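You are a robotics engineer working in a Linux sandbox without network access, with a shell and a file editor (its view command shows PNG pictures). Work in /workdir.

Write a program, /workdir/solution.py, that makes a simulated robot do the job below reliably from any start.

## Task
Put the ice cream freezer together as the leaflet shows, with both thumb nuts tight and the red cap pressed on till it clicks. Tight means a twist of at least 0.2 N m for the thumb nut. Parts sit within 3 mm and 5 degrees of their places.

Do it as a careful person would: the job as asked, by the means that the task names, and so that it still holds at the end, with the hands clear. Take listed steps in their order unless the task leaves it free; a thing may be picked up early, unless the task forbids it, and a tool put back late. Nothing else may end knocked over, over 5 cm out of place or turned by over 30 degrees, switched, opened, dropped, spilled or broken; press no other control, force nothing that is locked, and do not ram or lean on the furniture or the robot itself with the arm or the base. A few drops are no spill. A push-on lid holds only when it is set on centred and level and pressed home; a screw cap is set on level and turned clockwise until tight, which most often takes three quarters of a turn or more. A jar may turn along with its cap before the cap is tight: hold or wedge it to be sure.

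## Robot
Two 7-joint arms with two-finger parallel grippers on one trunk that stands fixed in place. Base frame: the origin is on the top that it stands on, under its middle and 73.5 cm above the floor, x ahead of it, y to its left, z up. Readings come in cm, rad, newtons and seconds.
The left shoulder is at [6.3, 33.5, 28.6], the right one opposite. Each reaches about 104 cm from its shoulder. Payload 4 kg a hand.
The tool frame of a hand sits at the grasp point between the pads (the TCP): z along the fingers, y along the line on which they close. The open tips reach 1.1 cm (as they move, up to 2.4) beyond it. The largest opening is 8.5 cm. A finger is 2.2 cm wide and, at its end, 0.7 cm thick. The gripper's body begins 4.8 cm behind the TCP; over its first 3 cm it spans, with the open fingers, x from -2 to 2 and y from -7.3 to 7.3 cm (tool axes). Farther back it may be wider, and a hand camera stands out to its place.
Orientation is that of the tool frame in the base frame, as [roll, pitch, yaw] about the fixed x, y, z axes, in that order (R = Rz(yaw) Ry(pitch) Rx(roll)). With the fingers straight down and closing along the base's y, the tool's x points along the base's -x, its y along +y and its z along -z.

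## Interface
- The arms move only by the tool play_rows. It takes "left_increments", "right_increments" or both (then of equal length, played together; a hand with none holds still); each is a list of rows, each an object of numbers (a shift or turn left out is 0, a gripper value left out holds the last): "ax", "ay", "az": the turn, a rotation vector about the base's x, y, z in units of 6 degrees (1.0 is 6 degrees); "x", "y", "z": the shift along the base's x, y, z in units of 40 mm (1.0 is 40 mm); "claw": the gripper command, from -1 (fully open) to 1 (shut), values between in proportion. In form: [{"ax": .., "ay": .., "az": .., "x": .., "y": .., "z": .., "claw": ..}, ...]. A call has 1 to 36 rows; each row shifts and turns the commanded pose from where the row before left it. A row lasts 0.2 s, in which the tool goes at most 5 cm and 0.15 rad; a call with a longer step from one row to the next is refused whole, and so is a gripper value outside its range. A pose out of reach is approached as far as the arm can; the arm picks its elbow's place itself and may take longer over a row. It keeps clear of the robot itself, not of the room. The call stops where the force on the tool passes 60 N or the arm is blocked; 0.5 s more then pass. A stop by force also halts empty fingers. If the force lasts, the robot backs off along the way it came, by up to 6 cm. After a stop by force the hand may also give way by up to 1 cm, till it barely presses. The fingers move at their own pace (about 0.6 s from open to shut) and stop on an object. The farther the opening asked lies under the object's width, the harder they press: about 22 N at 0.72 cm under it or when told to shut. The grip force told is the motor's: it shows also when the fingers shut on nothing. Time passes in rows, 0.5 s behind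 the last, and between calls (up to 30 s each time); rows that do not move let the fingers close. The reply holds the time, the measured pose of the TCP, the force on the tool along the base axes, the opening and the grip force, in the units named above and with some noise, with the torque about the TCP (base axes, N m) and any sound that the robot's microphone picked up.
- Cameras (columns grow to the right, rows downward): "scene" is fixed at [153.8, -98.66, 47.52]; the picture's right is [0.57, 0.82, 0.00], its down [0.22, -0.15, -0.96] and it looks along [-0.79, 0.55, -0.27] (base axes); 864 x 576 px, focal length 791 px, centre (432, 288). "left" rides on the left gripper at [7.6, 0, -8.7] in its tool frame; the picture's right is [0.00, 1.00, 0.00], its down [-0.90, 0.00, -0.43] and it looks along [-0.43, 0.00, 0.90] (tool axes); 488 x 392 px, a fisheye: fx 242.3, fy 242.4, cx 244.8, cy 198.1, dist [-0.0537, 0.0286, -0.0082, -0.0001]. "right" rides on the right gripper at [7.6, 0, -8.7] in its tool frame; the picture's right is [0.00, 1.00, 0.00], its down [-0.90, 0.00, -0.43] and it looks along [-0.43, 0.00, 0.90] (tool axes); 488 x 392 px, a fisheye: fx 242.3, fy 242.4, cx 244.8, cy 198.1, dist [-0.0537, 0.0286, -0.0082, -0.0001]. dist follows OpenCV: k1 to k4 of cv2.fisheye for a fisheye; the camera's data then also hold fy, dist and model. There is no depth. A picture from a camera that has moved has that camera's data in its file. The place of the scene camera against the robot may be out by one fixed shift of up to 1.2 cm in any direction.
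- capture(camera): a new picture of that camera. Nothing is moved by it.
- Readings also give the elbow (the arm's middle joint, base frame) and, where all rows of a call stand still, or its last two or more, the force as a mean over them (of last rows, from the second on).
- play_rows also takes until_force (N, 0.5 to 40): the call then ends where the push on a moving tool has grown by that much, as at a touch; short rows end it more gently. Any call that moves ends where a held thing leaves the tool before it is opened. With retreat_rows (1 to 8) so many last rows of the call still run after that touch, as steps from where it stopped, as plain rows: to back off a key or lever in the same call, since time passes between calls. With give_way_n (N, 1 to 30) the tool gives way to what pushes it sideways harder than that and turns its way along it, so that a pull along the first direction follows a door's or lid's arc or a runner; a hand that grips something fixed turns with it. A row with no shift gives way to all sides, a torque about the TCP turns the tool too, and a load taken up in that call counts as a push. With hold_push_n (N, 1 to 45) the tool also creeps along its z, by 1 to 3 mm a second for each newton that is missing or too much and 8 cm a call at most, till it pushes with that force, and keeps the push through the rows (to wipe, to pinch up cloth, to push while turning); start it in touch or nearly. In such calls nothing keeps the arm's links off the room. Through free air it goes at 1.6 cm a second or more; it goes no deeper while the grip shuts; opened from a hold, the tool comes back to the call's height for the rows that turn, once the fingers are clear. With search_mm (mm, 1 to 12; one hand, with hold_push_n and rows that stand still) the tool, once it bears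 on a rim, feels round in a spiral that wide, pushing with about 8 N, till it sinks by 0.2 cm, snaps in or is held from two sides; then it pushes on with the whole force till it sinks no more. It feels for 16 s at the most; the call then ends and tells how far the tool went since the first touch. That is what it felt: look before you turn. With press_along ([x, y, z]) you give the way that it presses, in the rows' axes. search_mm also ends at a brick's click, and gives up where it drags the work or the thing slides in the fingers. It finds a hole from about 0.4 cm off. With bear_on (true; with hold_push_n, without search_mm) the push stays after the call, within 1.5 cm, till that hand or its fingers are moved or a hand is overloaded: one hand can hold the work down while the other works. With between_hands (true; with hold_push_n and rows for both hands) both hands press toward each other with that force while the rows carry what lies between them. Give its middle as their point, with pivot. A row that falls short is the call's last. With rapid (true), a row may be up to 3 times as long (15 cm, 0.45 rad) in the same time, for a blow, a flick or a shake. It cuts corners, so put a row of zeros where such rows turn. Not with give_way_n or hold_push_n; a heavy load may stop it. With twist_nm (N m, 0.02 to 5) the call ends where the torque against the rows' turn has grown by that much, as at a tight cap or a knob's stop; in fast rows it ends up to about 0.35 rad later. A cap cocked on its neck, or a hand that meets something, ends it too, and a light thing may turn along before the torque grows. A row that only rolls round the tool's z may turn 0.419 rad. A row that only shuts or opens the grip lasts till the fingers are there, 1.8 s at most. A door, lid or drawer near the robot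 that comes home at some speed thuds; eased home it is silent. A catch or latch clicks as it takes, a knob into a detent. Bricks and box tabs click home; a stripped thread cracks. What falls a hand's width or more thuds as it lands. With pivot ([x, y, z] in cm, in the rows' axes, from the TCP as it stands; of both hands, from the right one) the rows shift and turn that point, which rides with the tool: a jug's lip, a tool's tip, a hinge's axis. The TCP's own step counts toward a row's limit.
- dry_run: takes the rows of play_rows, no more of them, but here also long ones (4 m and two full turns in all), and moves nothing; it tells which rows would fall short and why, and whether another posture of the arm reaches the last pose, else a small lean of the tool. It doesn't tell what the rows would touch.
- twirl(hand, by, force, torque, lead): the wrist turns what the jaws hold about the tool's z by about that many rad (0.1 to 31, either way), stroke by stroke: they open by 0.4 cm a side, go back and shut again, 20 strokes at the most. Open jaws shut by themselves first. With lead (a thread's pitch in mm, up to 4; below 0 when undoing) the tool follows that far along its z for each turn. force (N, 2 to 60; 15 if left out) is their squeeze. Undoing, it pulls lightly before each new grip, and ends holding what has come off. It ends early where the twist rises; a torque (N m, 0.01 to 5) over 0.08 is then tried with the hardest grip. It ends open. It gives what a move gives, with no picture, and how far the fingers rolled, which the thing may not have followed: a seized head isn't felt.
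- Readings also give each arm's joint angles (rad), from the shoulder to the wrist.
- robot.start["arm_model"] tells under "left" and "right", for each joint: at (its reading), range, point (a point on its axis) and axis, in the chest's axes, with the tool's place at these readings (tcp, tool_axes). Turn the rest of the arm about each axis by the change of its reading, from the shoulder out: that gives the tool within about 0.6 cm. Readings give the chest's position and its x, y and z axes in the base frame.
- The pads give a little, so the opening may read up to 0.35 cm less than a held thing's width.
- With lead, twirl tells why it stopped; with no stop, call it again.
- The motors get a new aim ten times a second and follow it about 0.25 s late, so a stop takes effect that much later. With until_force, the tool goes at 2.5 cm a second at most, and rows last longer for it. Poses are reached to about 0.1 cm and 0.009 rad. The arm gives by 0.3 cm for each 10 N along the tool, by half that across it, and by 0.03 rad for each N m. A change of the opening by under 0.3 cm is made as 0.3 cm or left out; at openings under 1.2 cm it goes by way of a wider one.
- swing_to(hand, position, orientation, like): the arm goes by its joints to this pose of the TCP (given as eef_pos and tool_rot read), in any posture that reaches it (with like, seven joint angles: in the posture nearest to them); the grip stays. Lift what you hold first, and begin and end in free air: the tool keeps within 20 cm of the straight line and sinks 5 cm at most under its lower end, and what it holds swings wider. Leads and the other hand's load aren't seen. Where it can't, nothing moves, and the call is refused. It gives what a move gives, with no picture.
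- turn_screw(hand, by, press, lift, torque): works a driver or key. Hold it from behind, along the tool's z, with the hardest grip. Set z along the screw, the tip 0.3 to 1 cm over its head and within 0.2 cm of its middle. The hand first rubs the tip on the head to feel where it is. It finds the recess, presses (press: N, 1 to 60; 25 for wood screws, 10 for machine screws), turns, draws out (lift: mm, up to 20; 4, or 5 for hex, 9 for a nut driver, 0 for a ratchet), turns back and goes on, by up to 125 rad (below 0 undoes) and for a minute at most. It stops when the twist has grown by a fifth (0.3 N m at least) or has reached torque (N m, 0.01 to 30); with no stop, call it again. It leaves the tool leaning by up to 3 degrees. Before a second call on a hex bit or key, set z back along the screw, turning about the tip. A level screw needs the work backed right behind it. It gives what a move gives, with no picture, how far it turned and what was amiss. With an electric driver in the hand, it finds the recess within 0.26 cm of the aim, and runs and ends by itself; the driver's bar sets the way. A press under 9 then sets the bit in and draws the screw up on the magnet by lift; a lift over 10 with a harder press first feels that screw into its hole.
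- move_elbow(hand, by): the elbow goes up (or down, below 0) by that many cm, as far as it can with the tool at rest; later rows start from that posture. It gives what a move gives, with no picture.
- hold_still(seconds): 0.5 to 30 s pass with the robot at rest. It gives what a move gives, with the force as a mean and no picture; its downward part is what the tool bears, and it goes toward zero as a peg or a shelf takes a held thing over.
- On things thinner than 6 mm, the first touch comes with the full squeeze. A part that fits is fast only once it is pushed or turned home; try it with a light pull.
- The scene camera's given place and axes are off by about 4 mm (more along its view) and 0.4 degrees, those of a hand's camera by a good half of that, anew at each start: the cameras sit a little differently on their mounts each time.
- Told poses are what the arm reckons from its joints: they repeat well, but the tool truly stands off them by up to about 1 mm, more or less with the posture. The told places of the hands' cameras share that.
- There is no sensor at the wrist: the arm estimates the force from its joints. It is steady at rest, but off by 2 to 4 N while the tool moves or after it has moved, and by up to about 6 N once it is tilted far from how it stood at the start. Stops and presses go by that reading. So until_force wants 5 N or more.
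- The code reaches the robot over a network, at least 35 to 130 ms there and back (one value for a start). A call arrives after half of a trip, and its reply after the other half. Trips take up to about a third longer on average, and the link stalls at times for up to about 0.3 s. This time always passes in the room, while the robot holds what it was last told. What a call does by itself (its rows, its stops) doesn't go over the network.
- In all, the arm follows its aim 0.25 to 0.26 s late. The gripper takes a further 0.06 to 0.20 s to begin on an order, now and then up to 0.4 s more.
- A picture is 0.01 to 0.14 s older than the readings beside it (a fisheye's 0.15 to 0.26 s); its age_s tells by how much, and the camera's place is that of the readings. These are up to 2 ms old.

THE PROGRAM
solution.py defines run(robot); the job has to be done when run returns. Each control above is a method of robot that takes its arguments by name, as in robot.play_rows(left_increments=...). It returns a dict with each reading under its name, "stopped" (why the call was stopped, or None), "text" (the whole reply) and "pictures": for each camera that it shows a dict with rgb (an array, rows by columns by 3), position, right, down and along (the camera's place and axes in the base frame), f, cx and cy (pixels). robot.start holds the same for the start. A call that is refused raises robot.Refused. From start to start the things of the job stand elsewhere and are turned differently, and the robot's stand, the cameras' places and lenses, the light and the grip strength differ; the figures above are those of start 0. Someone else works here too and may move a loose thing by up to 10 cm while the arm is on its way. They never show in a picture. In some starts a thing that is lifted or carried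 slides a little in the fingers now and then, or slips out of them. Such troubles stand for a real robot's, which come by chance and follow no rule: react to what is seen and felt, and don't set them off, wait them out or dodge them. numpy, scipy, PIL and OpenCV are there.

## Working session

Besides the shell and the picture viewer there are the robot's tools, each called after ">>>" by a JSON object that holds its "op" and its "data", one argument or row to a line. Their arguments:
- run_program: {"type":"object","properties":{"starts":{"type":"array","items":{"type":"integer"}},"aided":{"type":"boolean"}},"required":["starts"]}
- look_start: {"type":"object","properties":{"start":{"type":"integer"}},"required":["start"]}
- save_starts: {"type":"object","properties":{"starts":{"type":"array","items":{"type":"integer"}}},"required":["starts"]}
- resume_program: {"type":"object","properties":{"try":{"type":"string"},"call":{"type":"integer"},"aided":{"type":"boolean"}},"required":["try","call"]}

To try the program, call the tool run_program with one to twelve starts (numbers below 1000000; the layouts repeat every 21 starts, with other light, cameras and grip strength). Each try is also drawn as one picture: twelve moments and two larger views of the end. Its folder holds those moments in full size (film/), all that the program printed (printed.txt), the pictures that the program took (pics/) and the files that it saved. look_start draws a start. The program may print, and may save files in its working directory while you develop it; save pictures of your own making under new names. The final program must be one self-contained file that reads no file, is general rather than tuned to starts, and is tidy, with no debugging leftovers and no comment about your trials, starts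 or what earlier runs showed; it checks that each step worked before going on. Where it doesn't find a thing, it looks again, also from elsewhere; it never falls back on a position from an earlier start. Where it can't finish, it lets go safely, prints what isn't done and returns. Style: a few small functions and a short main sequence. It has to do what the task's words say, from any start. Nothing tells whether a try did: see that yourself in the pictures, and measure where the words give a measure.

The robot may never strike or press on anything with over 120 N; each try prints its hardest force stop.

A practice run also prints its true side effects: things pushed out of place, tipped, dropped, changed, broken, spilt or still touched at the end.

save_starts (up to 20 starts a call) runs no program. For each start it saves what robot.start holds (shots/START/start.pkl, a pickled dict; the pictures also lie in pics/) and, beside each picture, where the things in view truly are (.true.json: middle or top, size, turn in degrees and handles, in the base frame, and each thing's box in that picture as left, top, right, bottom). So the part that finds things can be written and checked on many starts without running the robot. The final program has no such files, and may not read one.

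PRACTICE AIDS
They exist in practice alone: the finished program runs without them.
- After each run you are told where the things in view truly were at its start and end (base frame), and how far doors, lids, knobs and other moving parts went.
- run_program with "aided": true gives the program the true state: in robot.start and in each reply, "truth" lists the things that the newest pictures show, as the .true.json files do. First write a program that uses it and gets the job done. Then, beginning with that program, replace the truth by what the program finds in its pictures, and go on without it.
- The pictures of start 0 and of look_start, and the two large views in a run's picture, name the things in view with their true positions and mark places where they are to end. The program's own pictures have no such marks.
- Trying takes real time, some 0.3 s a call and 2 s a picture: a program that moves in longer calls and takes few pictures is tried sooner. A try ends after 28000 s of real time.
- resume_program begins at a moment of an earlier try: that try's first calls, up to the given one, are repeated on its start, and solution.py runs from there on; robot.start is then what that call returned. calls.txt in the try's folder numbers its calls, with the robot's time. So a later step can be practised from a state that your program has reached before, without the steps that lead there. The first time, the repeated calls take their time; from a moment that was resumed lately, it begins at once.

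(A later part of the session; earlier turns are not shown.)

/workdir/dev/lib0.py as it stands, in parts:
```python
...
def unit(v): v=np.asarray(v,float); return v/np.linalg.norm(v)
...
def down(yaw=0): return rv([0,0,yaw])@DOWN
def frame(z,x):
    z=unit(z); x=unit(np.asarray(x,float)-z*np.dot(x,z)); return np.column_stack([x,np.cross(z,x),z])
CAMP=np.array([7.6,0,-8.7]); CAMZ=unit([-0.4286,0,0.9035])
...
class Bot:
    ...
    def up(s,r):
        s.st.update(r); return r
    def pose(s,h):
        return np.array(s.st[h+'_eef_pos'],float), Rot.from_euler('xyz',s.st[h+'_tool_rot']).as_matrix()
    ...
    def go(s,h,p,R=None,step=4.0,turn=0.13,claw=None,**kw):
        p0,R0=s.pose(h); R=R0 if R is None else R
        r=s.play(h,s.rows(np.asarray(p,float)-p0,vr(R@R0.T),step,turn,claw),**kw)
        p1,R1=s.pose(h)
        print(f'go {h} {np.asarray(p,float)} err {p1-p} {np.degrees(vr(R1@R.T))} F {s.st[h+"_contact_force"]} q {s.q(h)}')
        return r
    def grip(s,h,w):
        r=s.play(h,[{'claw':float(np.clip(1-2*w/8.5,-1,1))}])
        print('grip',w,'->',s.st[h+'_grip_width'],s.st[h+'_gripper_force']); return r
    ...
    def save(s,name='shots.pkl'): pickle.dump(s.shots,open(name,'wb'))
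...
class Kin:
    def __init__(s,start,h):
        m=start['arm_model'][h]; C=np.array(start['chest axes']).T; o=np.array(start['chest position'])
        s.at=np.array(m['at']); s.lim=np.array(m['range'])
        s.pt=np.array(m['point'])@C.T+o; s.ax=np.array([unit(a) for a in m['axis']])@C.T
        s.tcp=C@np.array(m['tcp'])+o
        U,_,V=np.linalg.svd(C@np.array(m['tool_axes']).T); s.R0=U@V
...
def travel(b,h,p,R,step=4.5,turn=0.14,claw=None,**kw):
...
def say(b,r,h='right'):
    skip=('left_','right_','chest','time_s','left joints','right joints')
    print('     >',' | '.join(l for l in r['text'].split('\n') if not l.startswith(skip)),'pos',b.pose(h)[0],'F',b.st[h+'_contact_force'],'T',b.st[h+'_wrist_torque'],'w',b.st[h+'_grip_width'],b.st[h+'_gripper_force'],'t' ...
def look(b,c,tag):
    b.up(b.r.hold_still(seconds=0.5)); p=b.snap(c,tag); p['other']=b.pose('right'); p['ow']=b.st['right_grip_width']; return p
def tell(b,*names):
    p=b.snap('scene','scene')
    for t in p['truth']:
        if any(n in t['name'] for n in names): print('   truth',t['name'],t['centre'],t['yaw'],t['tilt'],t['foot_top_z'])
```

```bash
cd /workdir; cat dev/vis.py; cat dev/dims.py; cat dev/dimfit.py; cat tools/shots.py; cat tools/table.py
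```

```text
import numpy as np, cv2, pickle
from scipy.spatial.transform import Rotation as Rot
np.set_printoptions(precision=3, suppress=True, linewidth=170)
def rv(v): return Rot.from_rotvec(v).as_matrix()
def vr(R): return Rot.from_matrix(R).as_rotvec()
def unit(v): v=np.asarray(v,float); return v/np.maximum(np.linalg.norm(v,axis=-1,keepdims=True),1e-12)
def pose(p=(0,0,0),R=np.eye(3)):
    T=np.eye(4); T[:3,:3]=R; T[:3,3]=p; return T
def delta(d): return pose(d[:3],rv(d[3:6]))
def inv(T): return pose(-T[:3,:3].T@T[:3,3],T[:3,:3].T)
def apply(T,P): return P@T[:3,:3].T+T[:3,3]
class View:
    def __init__(s,pic):
        s.rgb=pic['rgb']; s.img=cv2.GaussianBlur(pic['rgb'].astype(np.float32),(0,0),0.7)
        U,_,V=np.linalg.svd(np.column_stack([pic['right'],pic['down'],pic['along']]))
        s.told=pose(pic['position'],U@V); s.T=s.told
        s.f=np.array([pic['f'],pic.get('fy',pic['f'])]); s.c=np.array([pic['cx'],pic['cy']]); s.k=pic.get('dist')
        s.pic=pic
    def pix(s,C):
        if s.k is None: return C[...,:2]/C[...,2:]*s.f+s.c
        r=np.maximum(np.hypot(C[...,0],C[...,1]),1e-9); t=np.arctan2(r,C[...,2]); t2=np.minimum(t*t,2.2); k=s.k
        return C[...,:2]*(t*(1+t2*(k[0]+t2*(k[1]+t2*(k[2]+t2*k[3]))))/r)[...,None]*s.f+s.c
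    def project(s,P): return s.pix(apply(inv(s.T),P))
    def rays(s,uv):
        m=(np.asarray(uv,float)-s.c)/s.f
        if s.k is None: return unit(np.concatenate([m,np.ones_like(m[...,:1])],-1))@s.T[:3,:3].T
        d=np.maximum(np.linalg.norm(m,axis=-1,keepdims=True),1e-9); t=d; k=s.k
        for _ in range(8): t2=t*t; t=d/(1+t2*(k[0]+t2*(k[1]+t2*(k[2]+t2*k[3]))))
        return np.concatenate([m/d*np.sin(t),np.cos(t)],-1)@s.T[:3,:3].T
def tri(vs,uvs):
    A=np.zeros((3,3));b=np.zeros(3)
    for v,uv in zip(vs,uvs):
        d=v.rays(uv);M=np.eye(3)-np.outer(d,d);A+=M;b+=M@v.T[:3,3]
    X=np.linalg.solve(A,b); return X
def rectify(v,centre,ex,ey,w,h,res=30):
    a=np.arange(-w/2,w/2,1/res); b=np.arange(h/2,-h/2,-1/res)
    P=np.asarray(centre)+a[None,:,None]*np.asarray(ex)+b[:,None,None]*np.asarray(ey)
    uv=v.project(P).astype(np.float32)
    im=cv2.remap(v.rgb,uv[...,0],uv[...,1],cv2.INTER_CUBIC)
    return im
def gridded(im,w,h,res,step=1):
    im=im.copy()
    for x in np.arange(-int(w/2/step),int(w/2/step)+1)*step:
        for y in np.arange(-int(h/2/step),int(h/2/step)+1)*step:
            cv2.circle(im,(int((x+w/2)*res),int((h/2-y)*res)),2 if x==0 or y==0 else 1,(255,0,255) if x==0 or y==0 else (0,255,255),-1)
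    return im

def lathe(profile,sides=48,at=(0,0),turn=0.0):
    return dict(kind='lathe',profile=np.array(profile,float),sides=sides,at=np.array([*at,0.0]),turn=turn)
def box(x0,x1,y0,y1,z0,z1):
    return dict(kind='box',lo=np.array([x0,y0,z0],float),hi=np.array([x1,y1,z1],float))
def tube(r0,r1,z0,z1,**kw): return lathe([(r0,z0),(r1,z0),(r1,z1),(r0,z1)],**kw)
def prim_edges(s):
    """segments (a,b) with the normals of the two faces that meet there"""
    E=[]
    if s['kind']=='box':
        I=np.eye(3); lo,hi=s['lo'],s['hi']
        for k in range(3):
            i,j=(k+1)%3,(k+2)%3
            for si in (-1,1):
                for sj in (-1,1):
                    a=lo.copy(); a[i]=hi[i] if si>0 else lo[i]; a[j]=hi[j] if sj>0 else lo[j]; b=a.copy(); b[k]=hi[k]
                    E.append((a,b,si*I[i],sj*I[j]))
        return E
    n=s['sides']; pr=s['profile']; ang=s['turn']+2*np.pi*np.arange(n)/n; c=np.cos(np.pi/n)
    V=np.stack([pr[:,:1]*np.cos(ang),pr[:,:1]*np.sin(ang),pr[:,1:]+0*ang],-1)+s['at']
    d=np.roll(pr,-1,0)-pr; mid=ang+np.pi/n
    N=unit(np.stack([d[:,1:]*np.cos(mid),d[:,1:]*np.sin(mid),-c*d[:,:1]+0*mid],-1))
    for i in range(len(pr)):
        i1=(i+1)%len(pr)
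        for j in range(n):
            if pr[i,0]>0: E.append((V[i,j],V[i,(j+1)%n],N[i-1,j],N[i,j]))
            if abs(d[i,1])>1e-6 and pr[i,0]+pr[i1,0]>0: E.append((V[i,j],V[i1,j],N[i,j-1],N[i,j]))
    return E
def prim_sdf(s,P):
    if s['kind']=='box':
        d=np.maximum(s['lo']-P,P-s['hi']); return np.linalg.norm(np.maximum(d,0),axis=-1)+np.minimum(d.max(-1),0)
    Q=P-s['at']; r=np.hypot(Q[...,0],Q[...,1]); n=s['sides']
    if n<30: r=r*np.cos((np.arctan2(Q[...,1],Q[...,0])-s['turn'])%(2*np.pi/n)-np.pi/n)/np.cos(np.pi/n)
    z=Q[...,2]; best=np.full(r.shape,np.inf); inside=np.zeros(r.shape,bool); pr=s['profile']
    for (r0,z0),(r1,z1) in zip(pr,np.roll(pr,-1,0)):
        if r0==r1==0: continue
        t=np.clip(((r-r0)*(r1-r0)+(z-z0)*(z1-z0))/((r1-r0)**2+(z1-z0)**2),0,1)
        best=np.minimum(best,(r-r0-t*(r1-r0))**2+(z-z0-t*(z1-z0))**2)
        if z0!=z1: inside^=((z0>z)!=(z1>z))&(r<r0+(z-z0)*(r1-r0)/(z1-z0))
    return np.sqrt(best)*np.where(inside,-1,1)
class Model:
    def __init__(s,prims,step=0.15,counts=None):
        s.prims=prims
        E=np.array([e for p in prims for e in prim_edges(p)])
        s.counts=np.maximum(1,np.round(np.linalg.norm(E[:,1]-E[:,0],axis=1)/step)).astype(int) if counts is None else counts
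        idx=np.repeat(np.arange(len(E)),s.counts); t=np.concatenate([(np.arange(n)+.5)/n for n in s.counts])
        E=E[idx]; s.P=E[:,0]+t[:,None]*(E[:,1]-E[:,0]); s.t=unit(E[:,1]-E[:,0]); s.n1=E[:,2]; s.n2=E[:,3]
        s.sharp=(s.n1*s.n2).sum(1)<0.75
        s.size=np.linalg.norm(np.ptp(s.P,axis=0))
    def sdf(s,P): return np.min([prim_sdf(p,P) for p in s.prims],axis=0)
    def visible(s,eye):
        d=unit(eye-s.P); a,b=(s.n1*d).sum(1),(s.n2*d).sum(1)
        sil=a*b<0
        i=np.flatnonzero(sil|(s.sharp&(a>0.15)&(b>0.15)))
        Q=s.P[i]+0.03*unit(s.n1[i]+s.n2[i])+0.06*d[i]; seen=np.ones(len(i),bool); live=np.arange(len(i)); run=np.zeros(len(i))
        for _ in range(40):
            gap=s.sdf(Q[live]+run[live,None]*d[i[live]]); seen[live[gap<0]]=False
            run[live]+=np.maximum(gap,0.15); live=live[(gap>=0)&(run[live]<s.size)]
            if not len(live): break
        i=i[seen]
        return i,sil[i]
def measure(v,P,t,W):
    uv=v.project(P); tt=unit(v.project(P+0.02*t)-uv); n=np.stack([-tt[:,1],tt[:,0]],1)
    s=np.arange(-W-1,W+1.01,0.5); acc=0
    for o in (-1,0,1):
        g=(uv[:,None]+o*tt[:,None]+s[:,None]*n[:,None]).astype(np.float32)
        acc=acc+cv2.remap(v.img,g[...,0],g[...,1],cv2.INTER_CUBIC)/3
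    g=np.linalg.norm(acc[:,2:]-acc[:,:-2],axis=2); s=s[1:-1]
    peak=(g[:,1:-1]>=g[:,:-2])&(g[:,1:-1]>g[:,2:])
    sc=np.where(peak,np.sqrt(g[:,1:-1])*np.exp(-0.5*(s[1:-1]/(0.7*W))**2),0)
    k=sc.argmax(1)+1; r=np.arange(len(P)); a,b,c=g[r,k-1],g[r,k],g[r,k+1]
    off=s[k]+0.25*(a-c)/np.minimum(a-2*b+c,-1e-6)
    w=np.clip((b-3)/12,0,1)*(sc.max(1)>0)
    w*=(np.linalg.norm(uv-v.c,axis=1)<250)&(uv>3).all(1)&(uv[:,0]<484)&(uv[:,1]<388)
    return uv+np.where(w>0,off,0)[:,None]*n,n,w
def draw(v,pairs,centre,half,out=480,flip=True):
    c=v.project(np.asarray(centre,float)); sc=out/(2*half)
    M=np.array([[sc,0,out/2-sc*c[0]],[0,sc,out/2-sc*c[1]]])
    im=cv2.warpAffine(v.rgb,M,(out,out),flags=cv2.INTER_CUBIC)
    for m,T in pairs:
        i,sil=m.visible(apply(inv(T),v.T[:3,3]))
        for (x,y),s in zip(v.project(apply(T,m.P[i]))*sc+M[:,2],sil):
            if abs(x)<5000 and abs(y)<5000: cv2.circle(im,(int(round(x)),int(round(y))),1 if sc>5 else 0,(255,0,255) if s else (0,255,255),-1)
    return im[::-1,::-1].copy() if flip else im
def sheet(ims,cols,path):
    ims=list(ims)
    while len(ims)%cols: ims.append(np.zeros_like(ims[0]))
    cv2.imwrite(path,np.vstack([np.hstack(ims[i:i+cols]) for i in range(0,len(ims),cols)])[...,::-1])
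from vis import *
D=dict(
 tub=dict(R=8.45,Ri=7.6,H=13.0,Rb=7.5,e0=8.4,e1=11.4,ew=1.5,ez0=11.0,ez1=15.0,sx=9.9,sr=0.45,sz=17.6,ringr=4.35,ringR=4.65,ringz=2.4),
 can=dict(R=4.2,Ri=3.9,H=12.2),
 lid=dict(R=4.65,h=1.0,kr=1.4,H=2.3,hr=0.58),
 bridge=dict(L=11.3,w=1.6,h=1.0,br=1.5,H=2.2,hr=0.58,sx=9.9,sr=0.5),
 nut=dict(R=1.28,hr=0.4,H=1.5),
 cap=dict(R=1.0,h=1.4,r=0.6,H=1.8),
 crank=dict(R=1.25,hr=0.5,h=1.5,aw=0.6,ah=0.6,al=6.8,kx=6.2,r0=0.5,r1=1.05,z1=4.3,r2=0.62,H=5.7,rm=0.85,zm=2.8,r3=0.95,z3=5.1),
 dasher=dict(sr=0.5,z1=15.4,hr=0.5,z2=17.0,tr=0.35,H=18.2,fw=3.7,ft=0.3,fz=9.0,bar=0.7,gw=2.4,gz=5.5),
)
def build(name,d):
    g=type('g',(),d)
    if name=='tub':
        return [lathe([(0,0),(g.Rb,0),(g.R,g.H),(g.Ri,g.H),(g.Rb-g.R+g.Ri+0.08,1.2),(0,1.2)],16),tube(g.ringr,g.ringR,1.2,g.ringz),
            box(g.e0,g.e1,-g.ew,g.ew,g.ez0,g.ez1),box(-g.e1,-g.e0,-g.ew,g.ew,g.ez0,g.ez1),tube(0,g.sr,14,g.sz,at=(g.sx,0)),tube(0,g.sr,14,g.sz,at=(-g.sx,0))]
    if name=='can': return [lathe([(0,0),(g.R,0),(g.R,g.H),(g.Ri,g.H),(g.Ri,0.3),(0,0.3)])]
    if name=='lid': return [lathe([(g.hr,0),(g.R,0),(g.R,g.h),(g.kr,g.h),(g.kr,g.H),(g.hr,g.H)])]
    if name=='bridge': return [box(-g.L,g.L,-g.w,g.w,0,g.h),tube(g.hr,g.br,g.h,g.H),tube(0,g.sr,g.h-0.01,g.h+0.002,at=(g.sx,0)),tube(0,g.sr,g.h-0.01,g.h+0.002,at=(-g.sx,0))]
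    if name=='nut': return [tube(g.hr,g.R,0,g.H)]
    if name=='cap': return [lathe([(0,0),(g.R,0),(g.R,g.h),(g.r,g.H),(0,g.H)])]
    if name=='crank': return [tube(g.hr,g.R,0,g.h,sides=6,turn=0),box(0.9,g.al,-g.aw,g.aw,0,g.ah),lathe([(0,0.3),(g.r0,0.3),(g.rm,g.zm),(g.r1,g.z1),(g.r3,g.z3),(g.r2,g.H),(0,g.H)],at=(g.kx,0))]
    if name=='dasher':
        o=[tube(0,g.sr,0,g.z1),tube(0,g.hr,g.z1,g.z2,sides=6),tube(0,g.tr,g.z2,g.H)]
        o+=[box(-g.fw,g.fw,-g.ft,g.ft,0,g.bar),box(-g.fw,g.fw,-g.ft,g.ft,g.fz-g.bar,g.fz),box(g.fw-g.bar,g.fw,-g.ft,g.ft,0,g.fz),box(-g.fw,g.bar-g.fw,-g.ft,g.ft,0,g.fz)]
        o+=[box(-g.ft,g.ft,-3.65,3.65,0,g.bar),box(-g.ft,g.ft,-g.gw,g.gw,g.gz-g.bar,g.gz),box(-g.ft,g.ft,g.gw-g.bar,g.gw,0,g.gz),box(-g.ft,g.ft,-g.gw,g.bar-g.gw,0,g.gz)]
        return o
from dims import *
import copy
def fitall(items,mounts,D,free,Ws=(5,3,2,2,1.5,1.5),fitmount=True,vshift=0.03,mask=None):
    """items: dict(name,T,views,dof) ; views have .mount key ; free: {name:[dims]}"""
    V=list({id(v):v for it in items for v in it['views']}.values()); vi={id(v):k for k,v in enumerate(V)}
    mk=list(mounts); dk=[(n,k) for n in free for k in free[n]]
    o_m=6*len(items); o_d=o_m+6*len(mk); o_v=o_d+len(dk); N=o_v+6*len(V)
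    sh=np.zeros((len(V),6))
    for W in Ws:
        M={n:Model(build(n,D[n])) for n in {it['name'] for it in items}}
        dM={}
        for n,k in dk:
            d=dict(D[n]); d[k]+=1e-3; dM[n,k]=(Model(build(n,d),counts=M[n].counts).P-M[n].P)/1e-3
        H=np.zeros((N,N)); g=np.zeros(N); rep=[]
        for v in V: v.T=v.told@delta(mounts[v.mount])@delta(sh[vi[id(v)]])
        for a,it in enumerate(items):
            m=M[it['name']];T=it['T']; rr=[]
            for v in it['views']:
                i,sil=m.visible(apply(inv(T),v.T[:3,3])); P=apply(T,m.P[i])
                uv,n,w=measure(v,P,m.t[i]@T[:3,:3].T,W)
                w=w*np.where(sil,1,0.3)
                if mask: w=w*mask(v,P)
                C=apply(inv(v.T),P); p0=v.pix(C); r=((uv-p0)*n).sum(1)
                G=np.stack([((v.pix(C+1e-4*e)-p0)*n).sum(1)/1e-4 for e in np.eye(3)],1)
                w=w/(1+(r/(W/4))**2)**2
                Gl=G@v.T[:3,:3].T@T[:3,:3]
                J=np.zeros((len(i),N)); J[:,6*a:6*a+3]=Gl; J[:,6*a+3:6*a+6]=np.cross(m.P[i],Gl)
                Jc=-np.hstack([G,np.cross(C,G)])
                k=o_m+6*mk.index(v.mount); J[:,k:k+6]=Jc
                k=o_v+6*vi[id(v)]; J[:,k:k+6]=Jc
                for k,key in enumerate(dk):
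                    if key[0]==it['name']: J[:,o_d+k]=(dM[key][i]*Gl).sum(1)
                w=w*0.3/0.3**2
                H+=J.T@(J*w[:,None]); g+=J.T@(w*r); rr.append(np.median(abs(r[w>0])) if (w>0).any() else 9)
            rep.append((it['name'],np.round(rr,2)))
        pr=np.zeros(N)
        for a,it in enumerate(items): pr[6*a:6*a+6]=np.where(it['dof'],1,1e9)
        pr[o_m:o_d]=np.tile([1/.2**2]*3+[1/.005**2]*3,len(mk))*(1 if fitmount else 1e9); pr[o_d:o_v]=1/.2**2; pr[o_v:]=np.tile([1/vshift**2]*3+[1/(vshift/30)**2]*3,len(V))
        g[o_v:]-=pr[o_v:]*sh.ravel()
        if fitmount: g[o_m:o_d]-=pr[o_m:o_d]*np.concatenate([mounts[k] for k in mk])
        x=np.linalg.solve(H+np.diag(pr),g); sd=np.sqrt(np.diag(np.linalg.inv(H+np.diag(pr))))
        for a,it in enumerate(items): it['T']=it['T']@delta(x[6*a:6*a+6])
        for k,key in enumerate(mk): mounts[key]=mounts[key]+x[o_m+6*k:o_m+6*k+6]
        for k,(n,key) in enumerate(dk): D[n][key]+=x[o_d+k]
        sh+=x[o_v:].reshape(-1,6)
    for v in V: v.T=v.told@delta(mounts[v.mount])@delta(sh[vi[id(v)]])
    for it,r in zip(items,rep): print(r[0],it['T'][:3,3],np.degrees(vr(it['T'][:3,:3])),r[1])
    for k in mk: print('mount',k,mounts[k][:3],np.degrees(mounts[k][3:]))
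    for n in free: print(n,' '.join(f'{key}={D[n][key]:.3f}({sd[o_d+k]:.3f})' for k,(nn,key) in enumerate(dk) if nn==n))
    print('shift rms',np.sqrt((sh**2).mean(0))*[1,1,1,57,57,57])
    return {n:Model(build(n,D[n])) for n in D}
import sys; sys.path.insert(0,'/workdir/dev')
from vis import *
S=pickle.load(open(sys.argv[1]+'/shots.pkl','rb')); keys=sys.argv[3:]; half=int(sys.argv[2])
ims=[]
for i,s in enumerate(S):
    if s['cam']!='scene' and any(k in s['tag'] for k in keys):
        im=s['rgb']
        if half:
            v=View(s); p,R=s.get('other',s['tool']); c=v.project(p+R[:,2]*(2 if half<90 else 6))
            sc=400/(2*half); im=cv2.warpAffine(im,np.array([[sc,0,200-sc*c[0]],[0,sc,200-sc*c[1]]]),(400,400),flags=cv2.INTER_CUBIC)
        im=im[::-1,::-1].copy() if s['cam']=='left' else im.copy()
        cv2.putText(im,f"{i} {s['tag']}",(4,14),0,0.5,(255,255,0),1); ims.append(im)
sheet(ims,4 if not half else 5 if len(ims)>9 else 3,'/workdir/tmp/a.png')
import json,pickle,sys
for s in map(int,sys.argv[1:]):
    d=pickle.load(open(f'shots/{s}/start.pkl','rb'))
    print('==',s,d['left_eef_pos'],d['right_eef_pos'],d['pictures']['scene']['position'])
    seen=set()
    for c in ['scene','left','right']:
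      t=json.load(open(f'shots/{s}/pics/000_{c}.true.json'))
      for th in t['things']:
        key=(th['name'],tuple(th.get('centre',[])))
        if key in seen: continue
        seen.add(key)
        if 'size' not in th: print('   ',c,th); continue
        print('   ',c[0],th['name'][:12].ljust(12),th['centre'],th['yaw'],th['tilt'],th['foot_top_z'])
```

```bash
cd /workdir; python tools/table.py 9 0 1 4 | head -80; tail -30 runs/010_start30/printed.txt; python -c "
import json;print(json.dumps(json.load(open('shots/9/pics/000_scene.true.json')))[:3000])"
```

```text
== 9 [54.28, -3.04, 28.05] [19.41, -64.23, 31.66] [141.47 -47.93  57.75]
    s pine freezer [51.2, -17.1, 10.0] 0.0 0 [1.2, 18.8]
    s cream can    [32.2, -20.7, 7.3] 0.0 0 [1.2, 13.4]
    s dasher       [29.6, -9.6, 10.3] -29.0 0 [1.2, 19.4]
    s can lid      [30.9, -32.6, 2.4] 75.0 0 [1.2, 3.5]
    s top bridge   [76.8, -19.6, 2.3] 170.0 0 [1.2, 3.4]
    s freezer cran [77.9, -31.7, 4.1] -134.0 0 [1.2, 6.9]
    s thumb nut    [48.4, -36.9, 2.0] 162.0 0 [1.2, 2.7]
    s thumb nut    [63.3, -34.7, 2.0] 159.0 0 [1.2, 2.7]
    s crank cap    [40.1, -28.6, 2.1] -119.0 0 [1.2, 3.0]
    s leaflet      [75.1, 11.9, 13.3] 1.0 0 [0.0, 26.5]
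    s blue pastry  [51.2, -21.1, 0.6] 0.0 0 [0.0, 1.2]
== 0 [54.31, 0.53, 33.93] [41.85, -56.27, 34.68] [153.8  -98.66  47.52]
    s pine freezer [51.0, -17.0, 10.0] 0.0 0 [1.2, 18.8]
    s cream can    [31.0, -12.5, 7.3] 179.0 0 [1.2, 13.4]
    s dasher       [19.3, -13.5, 10.3] 28.0 0 [1.2, 19.4]
    s can lid      [19.0, -30.6, 2.4] -67.0 0 [1.2, 3.5]
    s top bridge   [75.2, -21.8, 2.3] -21.0 0 [1.2, 3.4]
    s freezer cran [89.8, -37.0, 1.6] 66.0 95 [-0.3, 3.5]
    s thumb nut    [37.9, -37.4, 2.0] -167.0 0 [1.2, 2.7]
    s thumb nut    [79.1, -37.0, 2.0] -47.0 0 [1.2, 2.7]
    s crank cap    [33.2, -28.8, 2.1] -40.0 0 [1.2, 3.0]
    s leaflet      [64.3, 14.0, 13.3] -12.0 0 [0.0, 26.5]
    s blue pastry  [51.0, -21.0, 0.6] 0.0 0 [0.0, 1.2]
== 1 [54.35, 1.37, 33.41] [44.93, -54.83, 35.08] [129.33 -38.86  61.46]
    s pine freezer [48.1, -16.5, 10.0] 0.0 0 [1.2, 18.8]
    s cream can    [29.5, -10.2, 7.3] 97.0 0 [1.2, 13.4]
    s dasher       [-3.3, -15.8, 2.0] 100.0 100 [-4.4, 8.4]
    s can lid      [19.2, -31.0, 2.4] 0.0 0 [1.2, 3.5]
    s top bridge   [71.9, -23.9, 2.3] 0.0 0 [1.2, 3.4]
    s freezer cran [71.5, -31.8, 4.1] -54.0 0 [1.2, 6.9]
    s thumb nut    [44.0, -33.1, 2.0] 119.0 0 [1.2, 2.7]
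    s thumb nut    [50.6, -34.7, 2.0] 66.0 0 [1.2, 2.7]
    s crank cap    [57.4, -28.9, 2.1] 67.0 0 [1.2, 3.0]
    s leaflet      [69.3, 13.1, 13.3] -4.0 0 [0.0, 26.5]
    s blue pastry  [48.1, -20.5, 0.6] 0.0 0 [0.0, 1.2]
== 4 [54.32, -2.37, 33.55] [42.63, -45.12, 33.92] [ -0.98 -99.65  45.66]
    s pine freezer [52.9, -14.6, 10.0] 1.0 0 [1.2, 18.8]
    s cream can    [49.5, -29.1, 7.3] -88.0 0 [1.2, 13.4]
    s dasher       [27.7, -17.2, 10.3] -52.0 0 [1.2, 19.4]
    s can lid      [20.2, -33.3, 2.2] -142.0 11 [0.1, 4.4]
    s top bridge   [76.8, -21.8, 2.3] 1.0 0 [1.2, 3.4]
    s freezer cran [91.7, -31.2, 1.8] 54.0 91 [-0.3, 3.9]
    s thumb nut    [74.0, -36.4, 1.3] 87.0 90 [0.0, 2.6]
    s thumb nut    [57.9, -34.1, 2.0] -108.0 0 [1.2, 2.7]
    s crank cap    [37.8, -25.5, 2.1] -174.0 0 [1.2, 3.0]
    s blue pastry  [52.9, -18.6, 0.6] 1.0 0 [0.0, 1.2]
    s leaflet      [74.3, 16.3, 13.3] 7.0 0 [0.0, 26.5]
   truth cream can [51.2, -17.2, 8.7] 1.0 0 [2.6, 14.8]
   truth dasher [51.1, -17.1, 12.1] -1.0 0 [3.0, 21.2]
   truth can lid [30.9, -32.6, 2.4] 75.0 0 [1.2, 3.5]
go right [ 51.18 -17.14  30.  ] err [0.02 0.02 0.05] [-0.   -0.11  0.  ] F [-1.5, 0.5, -2.5] q [ 0.4   0.41  0.1   1.35 -0.04  1.38 -0.3 ]
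grip 5 -> 4.99 0.0
travel right [ 30.9 -32.6  30. ] err [-0.05  0.   -0.08] [ 0.09 -0.23 -0.11] F [-1.0, 0.8, -1.8] q [ 0.22 -0.13  0.18  2.    0.02  1.26 -0.05] plan [ 0.   -0.12 -0.    2.   -0.    1.27 -0.01]
go right [ 30.9 -32.6   7.9] err [ 0.02 -0.03  0.06] [-0.32  0.8  -0.11] F [-1.0, -0.4, -0.5] q [ 0.14  0.34  0.15  2.44 -0.12  0.38  0.11]
go right [ 30.9 -32.6   4.9] err [ 0.05 -0.02 -0.01] [ 0.03 -0.29  0.  ] F [-0.8, 0.4, -0.8] q [ 0.07  0.45  0.08  2.48 -0.17  0.21  0.17]
go right [ 30.9 -32.6   4.9] err [-0.04  0.04 -0.02] [ 0.02  0.4  -0.11] F [-0.1, 0.4, -1.1] q [ 0.08  0.45  0.09  2.48 -0.17  0.23  0.16]
grip 0 -> 2.75 23.9
     >  pos [ 30.87 -32.56   4.87] F [0.4, 0.5, -1.1] T [0.11, -0.02, -0.02] w 2.75 23.9 t 110.9
go right [ 30.9 -32.6   7.9] err [0.09 0.01 0.06] [ 0.09 -0.4  -0.11] F [-0.8, -1.2, -3.2] q [ 0.12  0.33  0.13  2.45 -0.13  0.35  0.13]
go right [ 30.9 -32.6  30. ] err [-0.05 -0.02 -0.09] [0.09 0.17 0.4 ] F [-2.0, -1.3, -3.6] q [ 0.19 -0.13  0.16  2.    0.02  1.27 -0.03]
     >  pos [ 30.87 -32.61  29.9 ] F [-2.0, -1.4, -3.6] T [0.19, -0.23, -0.06] w 2.75 23.5 t 116.4
travel right [ 30.87 -32.61  38.  ] err [0.03 0.01 0.02] [ 0.11  0.   -0.  ] F [-0.7, 0.7, -3.1] q [ 0.25 -0.16  0.19  1.77  0.03  1.54 -0.05] plan [ 0.   -0.15 -0.    1.76 -0.    1.53 -0.  ]
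travel right [44.74 -0.96 37.8 ] err [ 0.03 -0.02  0.03] [ 0.01 -0.02 -0.01] F [-2.5, 1.1, -1.8] q [ 0.75  0.46  0.12  1.02 -0.06  1.66 -1.73] plan [ 0.64  0.47 -0.1   1.02  0.05  1.65 -1.8 ]
travel right [44.74 -0.96 37.8 ] err [-0.01 -0.02  0.11] [-0.05  0.21  0.14] F [0.0, -3.1, -3.9] q [ 0.31  0.46 -0.03  1.21 -0.59  1.58 -1.16] plan [ 0.16  0.48 -0.3   1.21 -0.47  1.52 -1.24]
travel right [44.74 -0.96 37.8 ] err [-0.05 -0.   -0.11] [0.08 0.04 0.01] F [-1.3, -0.8, -3.0] q [ 0.59  0.47 -0.18  1.02  0.08  1.65 -0.26] plan [ 0.72  0.47  0.06  1.02 -0.03  1.65 -0.18]
travel right [44.74 -0.96 37.8 ] err [-0.01  0.01 -0.02] [ 0.12 -0.11  0.17] F [-1.5, 0.0, -0.7] q [ 0.64  0.47 -0.08  1.02  0.03  1.65 -0.7 ] plan [ 0.78  0.47  0.17  1.03 -0.08  1.66 -0.63]
travel right [ 51.2 -17.1  27.6] err [ 0.06 -0.05 -0.01] [ 0.09  0.11 -0.17] F [-1.1, -0.9, -1.1] q [ 0.31  0.43 -0.03  1.4   0.01  1.31 -0.35] plan [ 0.39  0.43  0.08  1.41 -0.03  1.31 -0.31]
go right [ 51.2 -17.1  27.6] err [-0.08  0.03 -0.05] [-0.09  0.   -0.23] F [-1.1, -1.2, -1.0] q [ 0.32  0.43 -0.03  1.41  0.01  1.3  -0.35]
   stopped: stopped in row 21 (right hand): the force on the tool changed by as much as was asked; the commanded pose now lies on the row's line, as far along as the tool got
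go right [ 51.2 -17.1  17.1] err [-0.03  0.01  0.56] [-0.09 -0.    0.29] F [-0.7, -0.4, -1.2] q [ 0.32  0.53 -0.03  1.59  0.02  1.02 -0.35]
     > stopped in row 21 (right hand): the force on the tool changed by as much as was asked; the commanded pose now lies on the row's line, as far along as the tool got pos [ 51.17 -17.09  17.66] F [-0.7, -0.4, -1.2] T [0.15, -0.15, -0.09] w 2.75 24.1 t 139.5
grip 4 -> 3.97 0.1
go right [ 51.18 -17.08  25.66] err [0.03 0.   0.05] [ 0.13 -0.11  0.  ] F [0.1, 0.5, -2.0] q [ 0.31  0.44 -0.03  1.45  0.02  1.25 -0.34]
   truth pine freezer tub [51.2, -17.1, 10.0] 0.0 0 [1.2, 18.8]
   truth cream can [51.2, -17.2, 8.7] 1.0 0 [2.6, 14.8]
   truth dasher [51.1, -17.1, 12.1] -1.0 0 [3.0, 21.2]
   truth can lid [51.2, -17.1, 15.2] 76.0 0 [14.0, 16.3]
{"time_s": 0.0, "things": [{"name": "pine freezer tub", "centre": [51.2, -17.1, 10.0], "size": [22.8, 16.9, 17.6], "yaw": 0.0, "tilt": 0, "foot_top_z": [1.2, 18.8], "box": [393, 213, 518, 380]}, {"name": "cream can", "centre": [32.2, -20.7, 7.3], "size": [8.4, 8.4, 12.2], "yaw": 0.0, "tilt": 0, "foot_top_z": [1.2, 13.4], "box": [369, 219, 423, 309]}, {"name": "dasher", "centre": [29.6, -9.6, 10.3], "size": [7.4, 7.3, 18.2], "yaw": -29.0, "tilt": 0, "foot_top_z": [1.2, 19.4], "box": [446, 180, 471, 247]}, {"name": "can lid", "centre": [30.9, -32.6, 2.4], "size": [9.3, 9.3, 2.3], "yaw": 75.0, "tilt": 0, "foot_top_z": [1.2, 3.5], "box": [294, 285, 354, 317]}, {"name": "top bridge", "centre": [76.8, -19.6, 2.3], "size": [22.6, 3.2, 2.2], "yaw": 170.0, "tilt": 0, "foot_top_z": [1.2, 3.4], "box": [473, 400, 541, 535]}, {"name": "freezer crank", "centre": [77.9, -31.7, 4.1], "size": [8.4, 2.5, 5.7], "yaw": -134.0, "tilt": 0, "foot_top_z": [1.2, 6.9], "box": [368, 436, 441, 506]}, {"name": "thumb nut", "centre":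 [48.4, -36.9, 2.0], "size": [2.6, 2.6, 1.5], "yaw": 162.0, "tilt": 0, "foot_top_z": [1.2, 2.7], "box": [304, 348, 325, 365]}, {"name": "thumb nut", "centre": [63.3, -34.7, 2.0], "size": [2.6, 2.6, 1.5], "yaw": 159.0, "tilt": 0, "foot_top_z": [1.2, 2.7], "box": [339, 403, 362, 423]}, {"name": "crank cap", "centre": [40.1, -28.6, 2.1], "size": [2.0, 2.0, 1.8], "yaw": -119.0, "tilt": 0, "foot_top_z": [1.2, 3.0], "box": [354, 314, 367, 329]}, {"name": "leaflet", "centre": [75.1, 11.9, 13.3], "size": [42.0, 19.3, 26.5], "yaw": 1.0, "tilt": 0, "foot_top_z": [0.0, 26.5], "box": [582, 168, 864, 550]}, {"name": "blue pastry board", "centre": [51.2, -21.1, 0.6], "size": [72.0, 33.0, 1.2], "yaw": 0.0, "tilt": 0, "foot_top_z": [0.0, 1.2], "box": [281, 259, 666, 571]}]}
```

View /workdir/start0/pics/000_scene.png

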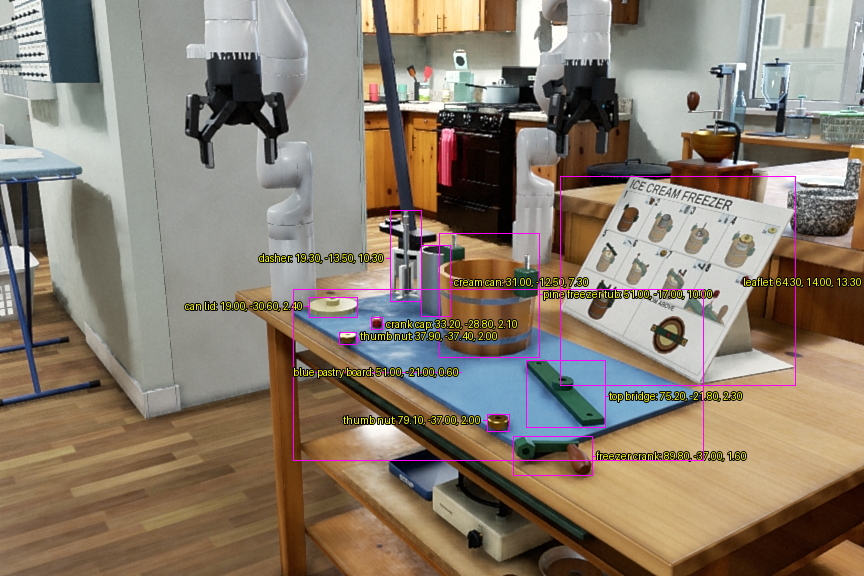

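View /workdir/runs/010_start30/film.png

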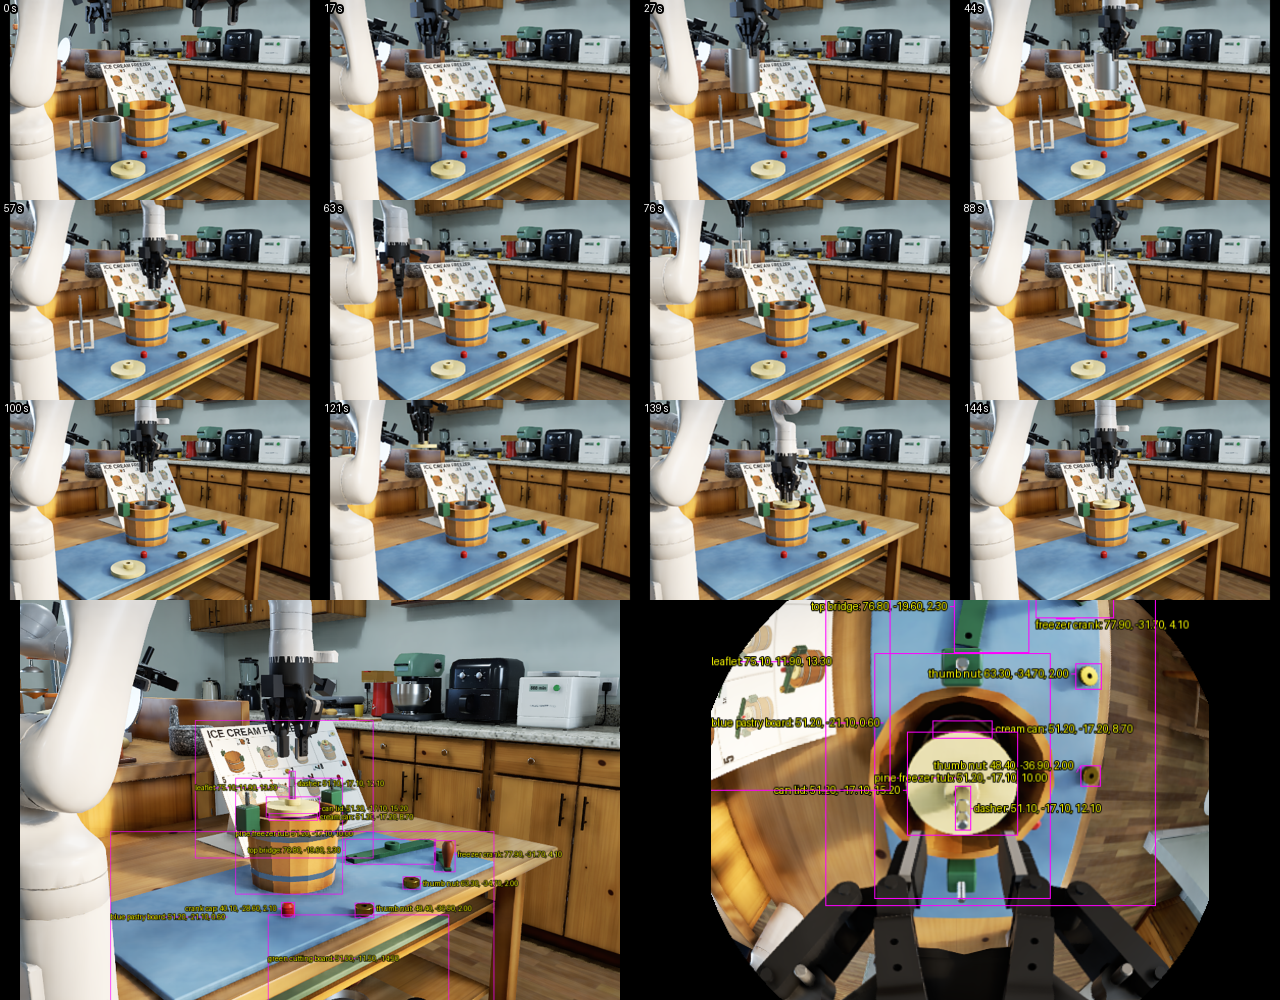

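```bash
cd /workdir; cat > solution.py <<'EOF'
import sys; sys.path.insert(0,'/workdir/dev')
from lib0 import *
def run(robot):
    b=Bot(robot); h='right'
    robot.start['arm_model']=pickle.load(open('/workdir/shots/9/start.pkl','rb'))['arm_model'] if 'arm_model' not in robot.start else robot.start['arm_model']
    print(robot.start.keys())
    b.up(robot.hold_still(seconds=0.5))
    Rl=frame([0.45,-0.85,-0.35],[0,0,-1]); pl=np.array([40,8,36.])
    cam=pl+Rl@CAMP; lk=Rl@CAMZ; hz=unit(lk*[1,1,0]); side=np.cross([0,0,1],hz)
    tub=np.array([51.2,-17.1,0]); Z=np.array([0,0,1.])
    def pick(name,p,R,w,safe=30):
        p0=b.pose(h)[0]; b.go(h,[p0[0],p0[1],max(p0[2],safe)])
        b.grip(h,w); travel(b,h,[min(p[0],66),p[1],safe],R); travel(b,h,[p[0],p[1],safe if p[0]<66 else 14],R); b.go(h,p+3*Z,R); look(b,h,name+' pre'); b.go(h,p,R,step=1,until_force=8); b.go(h,p,R)
        say(b,b.grip(h,0)); look(b,h,name+' grip'); b.go(h,p+3*Z,R,step=1); b.go(h,[p[0],p[1],safe if p[0]<66 else 14],R); look(b,h,name+' held'); say(b,b.st)
    def show(name,dist,up,tilt=35):
        c=cam+lk*dist+up*Z
        p0,R0=b.pose(h)
        travel(b,h,[min(p0[0],66),p0[1],32],R0)
        for R in (frame(-Z,hz),frame(-Z*np.cos(np.radians(tilt))-hz*np.sin(np.radians(tilt)),hz+0.2*side),frame(-Z,side)):
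            travel(b,h,c,R); look(b,'left',name+' side')
        travel(b,h,c,R0)
    def put(name,p,R,above,force=8):
        travel(b,h,p+above*Z,R); b.go(h,p+above*Z,R); look(b,h,name+' above')
        say(b,b.go(h,p-0.5*Z,R,step=0.5,until_force=force)); look(b,h,name+' down')
    def leave(name,w,*names):
        b.grip(h,w); p,R=b.pose(h); b.go(h,p+8*Z); look(b,h,name+' left'); tell(b,*names)
    try:
        R=down(np.pi+np.radians(-10))
        pick('bridge',np.array([76.8,-19.6,4.2]),R,5,30); show('bridge',22,6,25)
        put('bridge',tub+19.2*Z,down(np.pi),8); leave('bridge',5,'dasher','can','tub','lid','bridge')
        R=down(np.pi)
        pick('nut',np.array([63.3,-34.7,4.0]),R,4,30); show('nut',17,4,50)
        put('nut',tub+[9.9,0,20.0],R,5)
        for i in range(6):
            say(b,b.up(robot.twirl(hand=h,by=3.0,force=15,torque=0.3,lead=1.5))); tell(b,'nut','tub','bridge'); look(b,h,'twirl')
    except Exception as e: print(repr(e))
    b.save()
EOF
```

```text
(no output)
```

>>> {"op": "resume_program", "data": {
  "try": "010_start30",
  "call": 118,
  "aided": true
}}

```text
start 30: the program ran to its end; ended at 263 s after 97 calls; force stops 0; side effects: none; picture: runs/011_start30/film.png
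truly, at the start (base frame, cm): pine freezer tub middle [51.2, -17.1, 10.0], turned 0.0 degrees; cream can middle [32.2, -20.7, 7.3], turned 0.0 degrees; dasher middle [29.6, -9.6, 10.3], turned -29.0 degrees; can lid middle [30.9, -32.6, 2.4], turned 75.0 degrees; top bridge middle [76.8, -19.6, 2.3], turned 170.0 degrees; freezer crank middle [77.9, -31.7, 4.1], turned -134.0 degrees; thumb nut middle [48.4, -36.9, 2.0], turned 162.0 degrees; thumb nut middle [63.3, -34.7, 2.0], turned 159.0 degrees; crank cap middle [40.1, -28.6, 2.1], turned -119.0 degrees; leaflet middle [75.1, 11.9, 13.3], turned 1.0 degrees
truly, at the end (base frame, cm): pine freezer tub middle [51.0, -17.0, 10.0], turned 0.0 degrees; cream can middle [51.0, -17.1, 8.7], turned 1.0 degrees; dasher middle [50.9, -17.1, 12.1], turned 0.0 degrees; can lid middle [51.0, -17.0, 15.2], turned 76.0 degrees; top bridge middle [51.7, -17.3, 22.0], turned -179.0 degrees; freezer crank middle [77.9, -31.7, 4.1], turned -134.0 degrees; thumb nut middle [48.4, -36.9, 2.0], turned 162.0 degrees; thumb nut middle [78.0, -12.7, 2.5], turned 171.0 degrees; crank cap middle [40.1, -28.6, 2.1], turned -119.0 degrees; blue pastry board middle [51.2, -21.1, 0.6], turned 0.0 degrees; leaflet middle [75.1, 11.9, 13.3], turned 1.0 degrees; green cutting board middle [51.0, -11.5, -14.5], turned 0.0 degrees
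truly, parts that move: grounds drawer slides from 0 (shut) to 80 (open) mm: -0 at the start, -0 to -0 on the way, -0 at the end
 thud | fingers rolled: 2.967 | strokes: 2 | stopped: the grip shut on nothing pos [ 61.01 -17.26  21.93] F [-1.4, 1.6, -3.0] T [-0.22, -0.28, 0.08] w 0.0 19.6 t 245.2
   truth pine freezer tub [51.0, -17.0, 10.0] 0.0 0 [1.2, 18.8]
   truth top bridge [51.7, -17.3, 22.0] -179.0 21 [17.3, 26.8]
   truth thumb nut [48.4, -36.9, 2.0] 162.0 0 [1.2, 2.7]
   truth thumb nut [78.0, -12.7, 2.5] 171.0 90 [0.7, 4.3]
     > fingers rolled: 0.0 | strokes: 0 | stopped: the jaws are shut, and hold nothing pos [ 61.01 -17.26  21.93] F [-1.4, 1.6, -3.0] T [-0.23, -0.28, 0.08] w 0.0 18.8 t 248.4
   truth pine freezer tub [51.0, -17.0, 10.0] 0.0 0 [1.2, 18.8]
   truth top bridge [51.7, -17.3, 22.0] -179.0 21 [17.3, 26.8]
   truth thumb nut [48.4, -36.9, 2.0] 162.0 0 [1.2, 2.7]
   truth thumb nut [78.0, -12.7, 2.5] 171.0 90 [0.7, 4.3]
     > fingers rolled: 0.0 | strokes: 0 | stopped: the jaws are shut, and hold nothing pos [ 61.01 -17.26  21.93] F [-1.4, 1.6, -3.0] T [-0.23, -0.27, 0.08] w 0.0 19.9 t 251.8
   truth pine freezer tub [51.0, -17.0, 10.0] 0.0 0 [1.2, 18.8]
   truth top bridge [51.7, -17.3, 22.0] -179.0 21 [17.3, 26.8]
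   truth thumb nut [48.4, -36.9, 2.0] 162.0 0 [1.2, 2.7]
   truth thumb nut [78.0, -12.7, 2.5] 171.0 90 [0.7, 4.3]
     > fingers rolled: 0.0 | strokes: 0 | stopped: the jaws are shut, and hold nothing pos [ 61.01 -17.26  21.93] F [-1.5, 1.6, -2.9] T [-0.22, -0.28, 0.08] w 0.0 19.6 t 255.0
   truth pine freezer tub [51.0, -17.0, 10.0] 0.0 0 [1.2, 18.8]
   truth top bridge [51.7, -17.3, 22.0] -179.0 21 [17.3, 26.8]
   truth thumb nut [48.4, -36.9, 2.0] 162.0 0 [1.2, 2.7]
   truth thumb nut [78.0, -12.7, 2.5] 171.0 90 [0.7, 4.3]
     > fingers rolled: 0.0 | strokes: 0 | stopped: the jaws are shut, and hold nothing pos [ 61.01 -17.26  21.93] F [-1.5, 1.7, -2.9] T [-0.22, -0.28, 0.08] w 0.0 20.0 t 258.4
   truth pine freezer tub [51.0, -17.0, 10.0] 0.0 0 [1.2, 18.8]
   truth top bridge [51.7, -17.3, 22.0] -179.0 21 [17.3, 26.8]
   truth thumb nut [48.4, -36.9, 2.0] 162.0 0 [1.2, 2.7]
   truth thumb nut [78.0, -12.7, 2.5] 171.0 90 [0.7, 4.3]
     > fingers rolled: 0.0 | strokes: 0 | stopped: the jaws are shut, and hold nothing pos [ 61.01 -17.26  21.93] F [-1.4, 1.6, -3.0] T [-0.22, -0.28, 0.08] w 0.0 19.6 t 261.7
   truth pine freezer tub [51.0, -17.0, 10.0] 0.0 0 [1.2, 18.8]
   truth top bridge [51.7, -17.3, 22.0] -179.0 21 [17.3, 26.8]
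   truth thumb nut [48.4, -36.9, 2.0] 162.0 0 [1.2, 2.7]
   truth thumb nut [78.0, -12.7, 2.5] 171.0 90 [0.7, 4.3]
```

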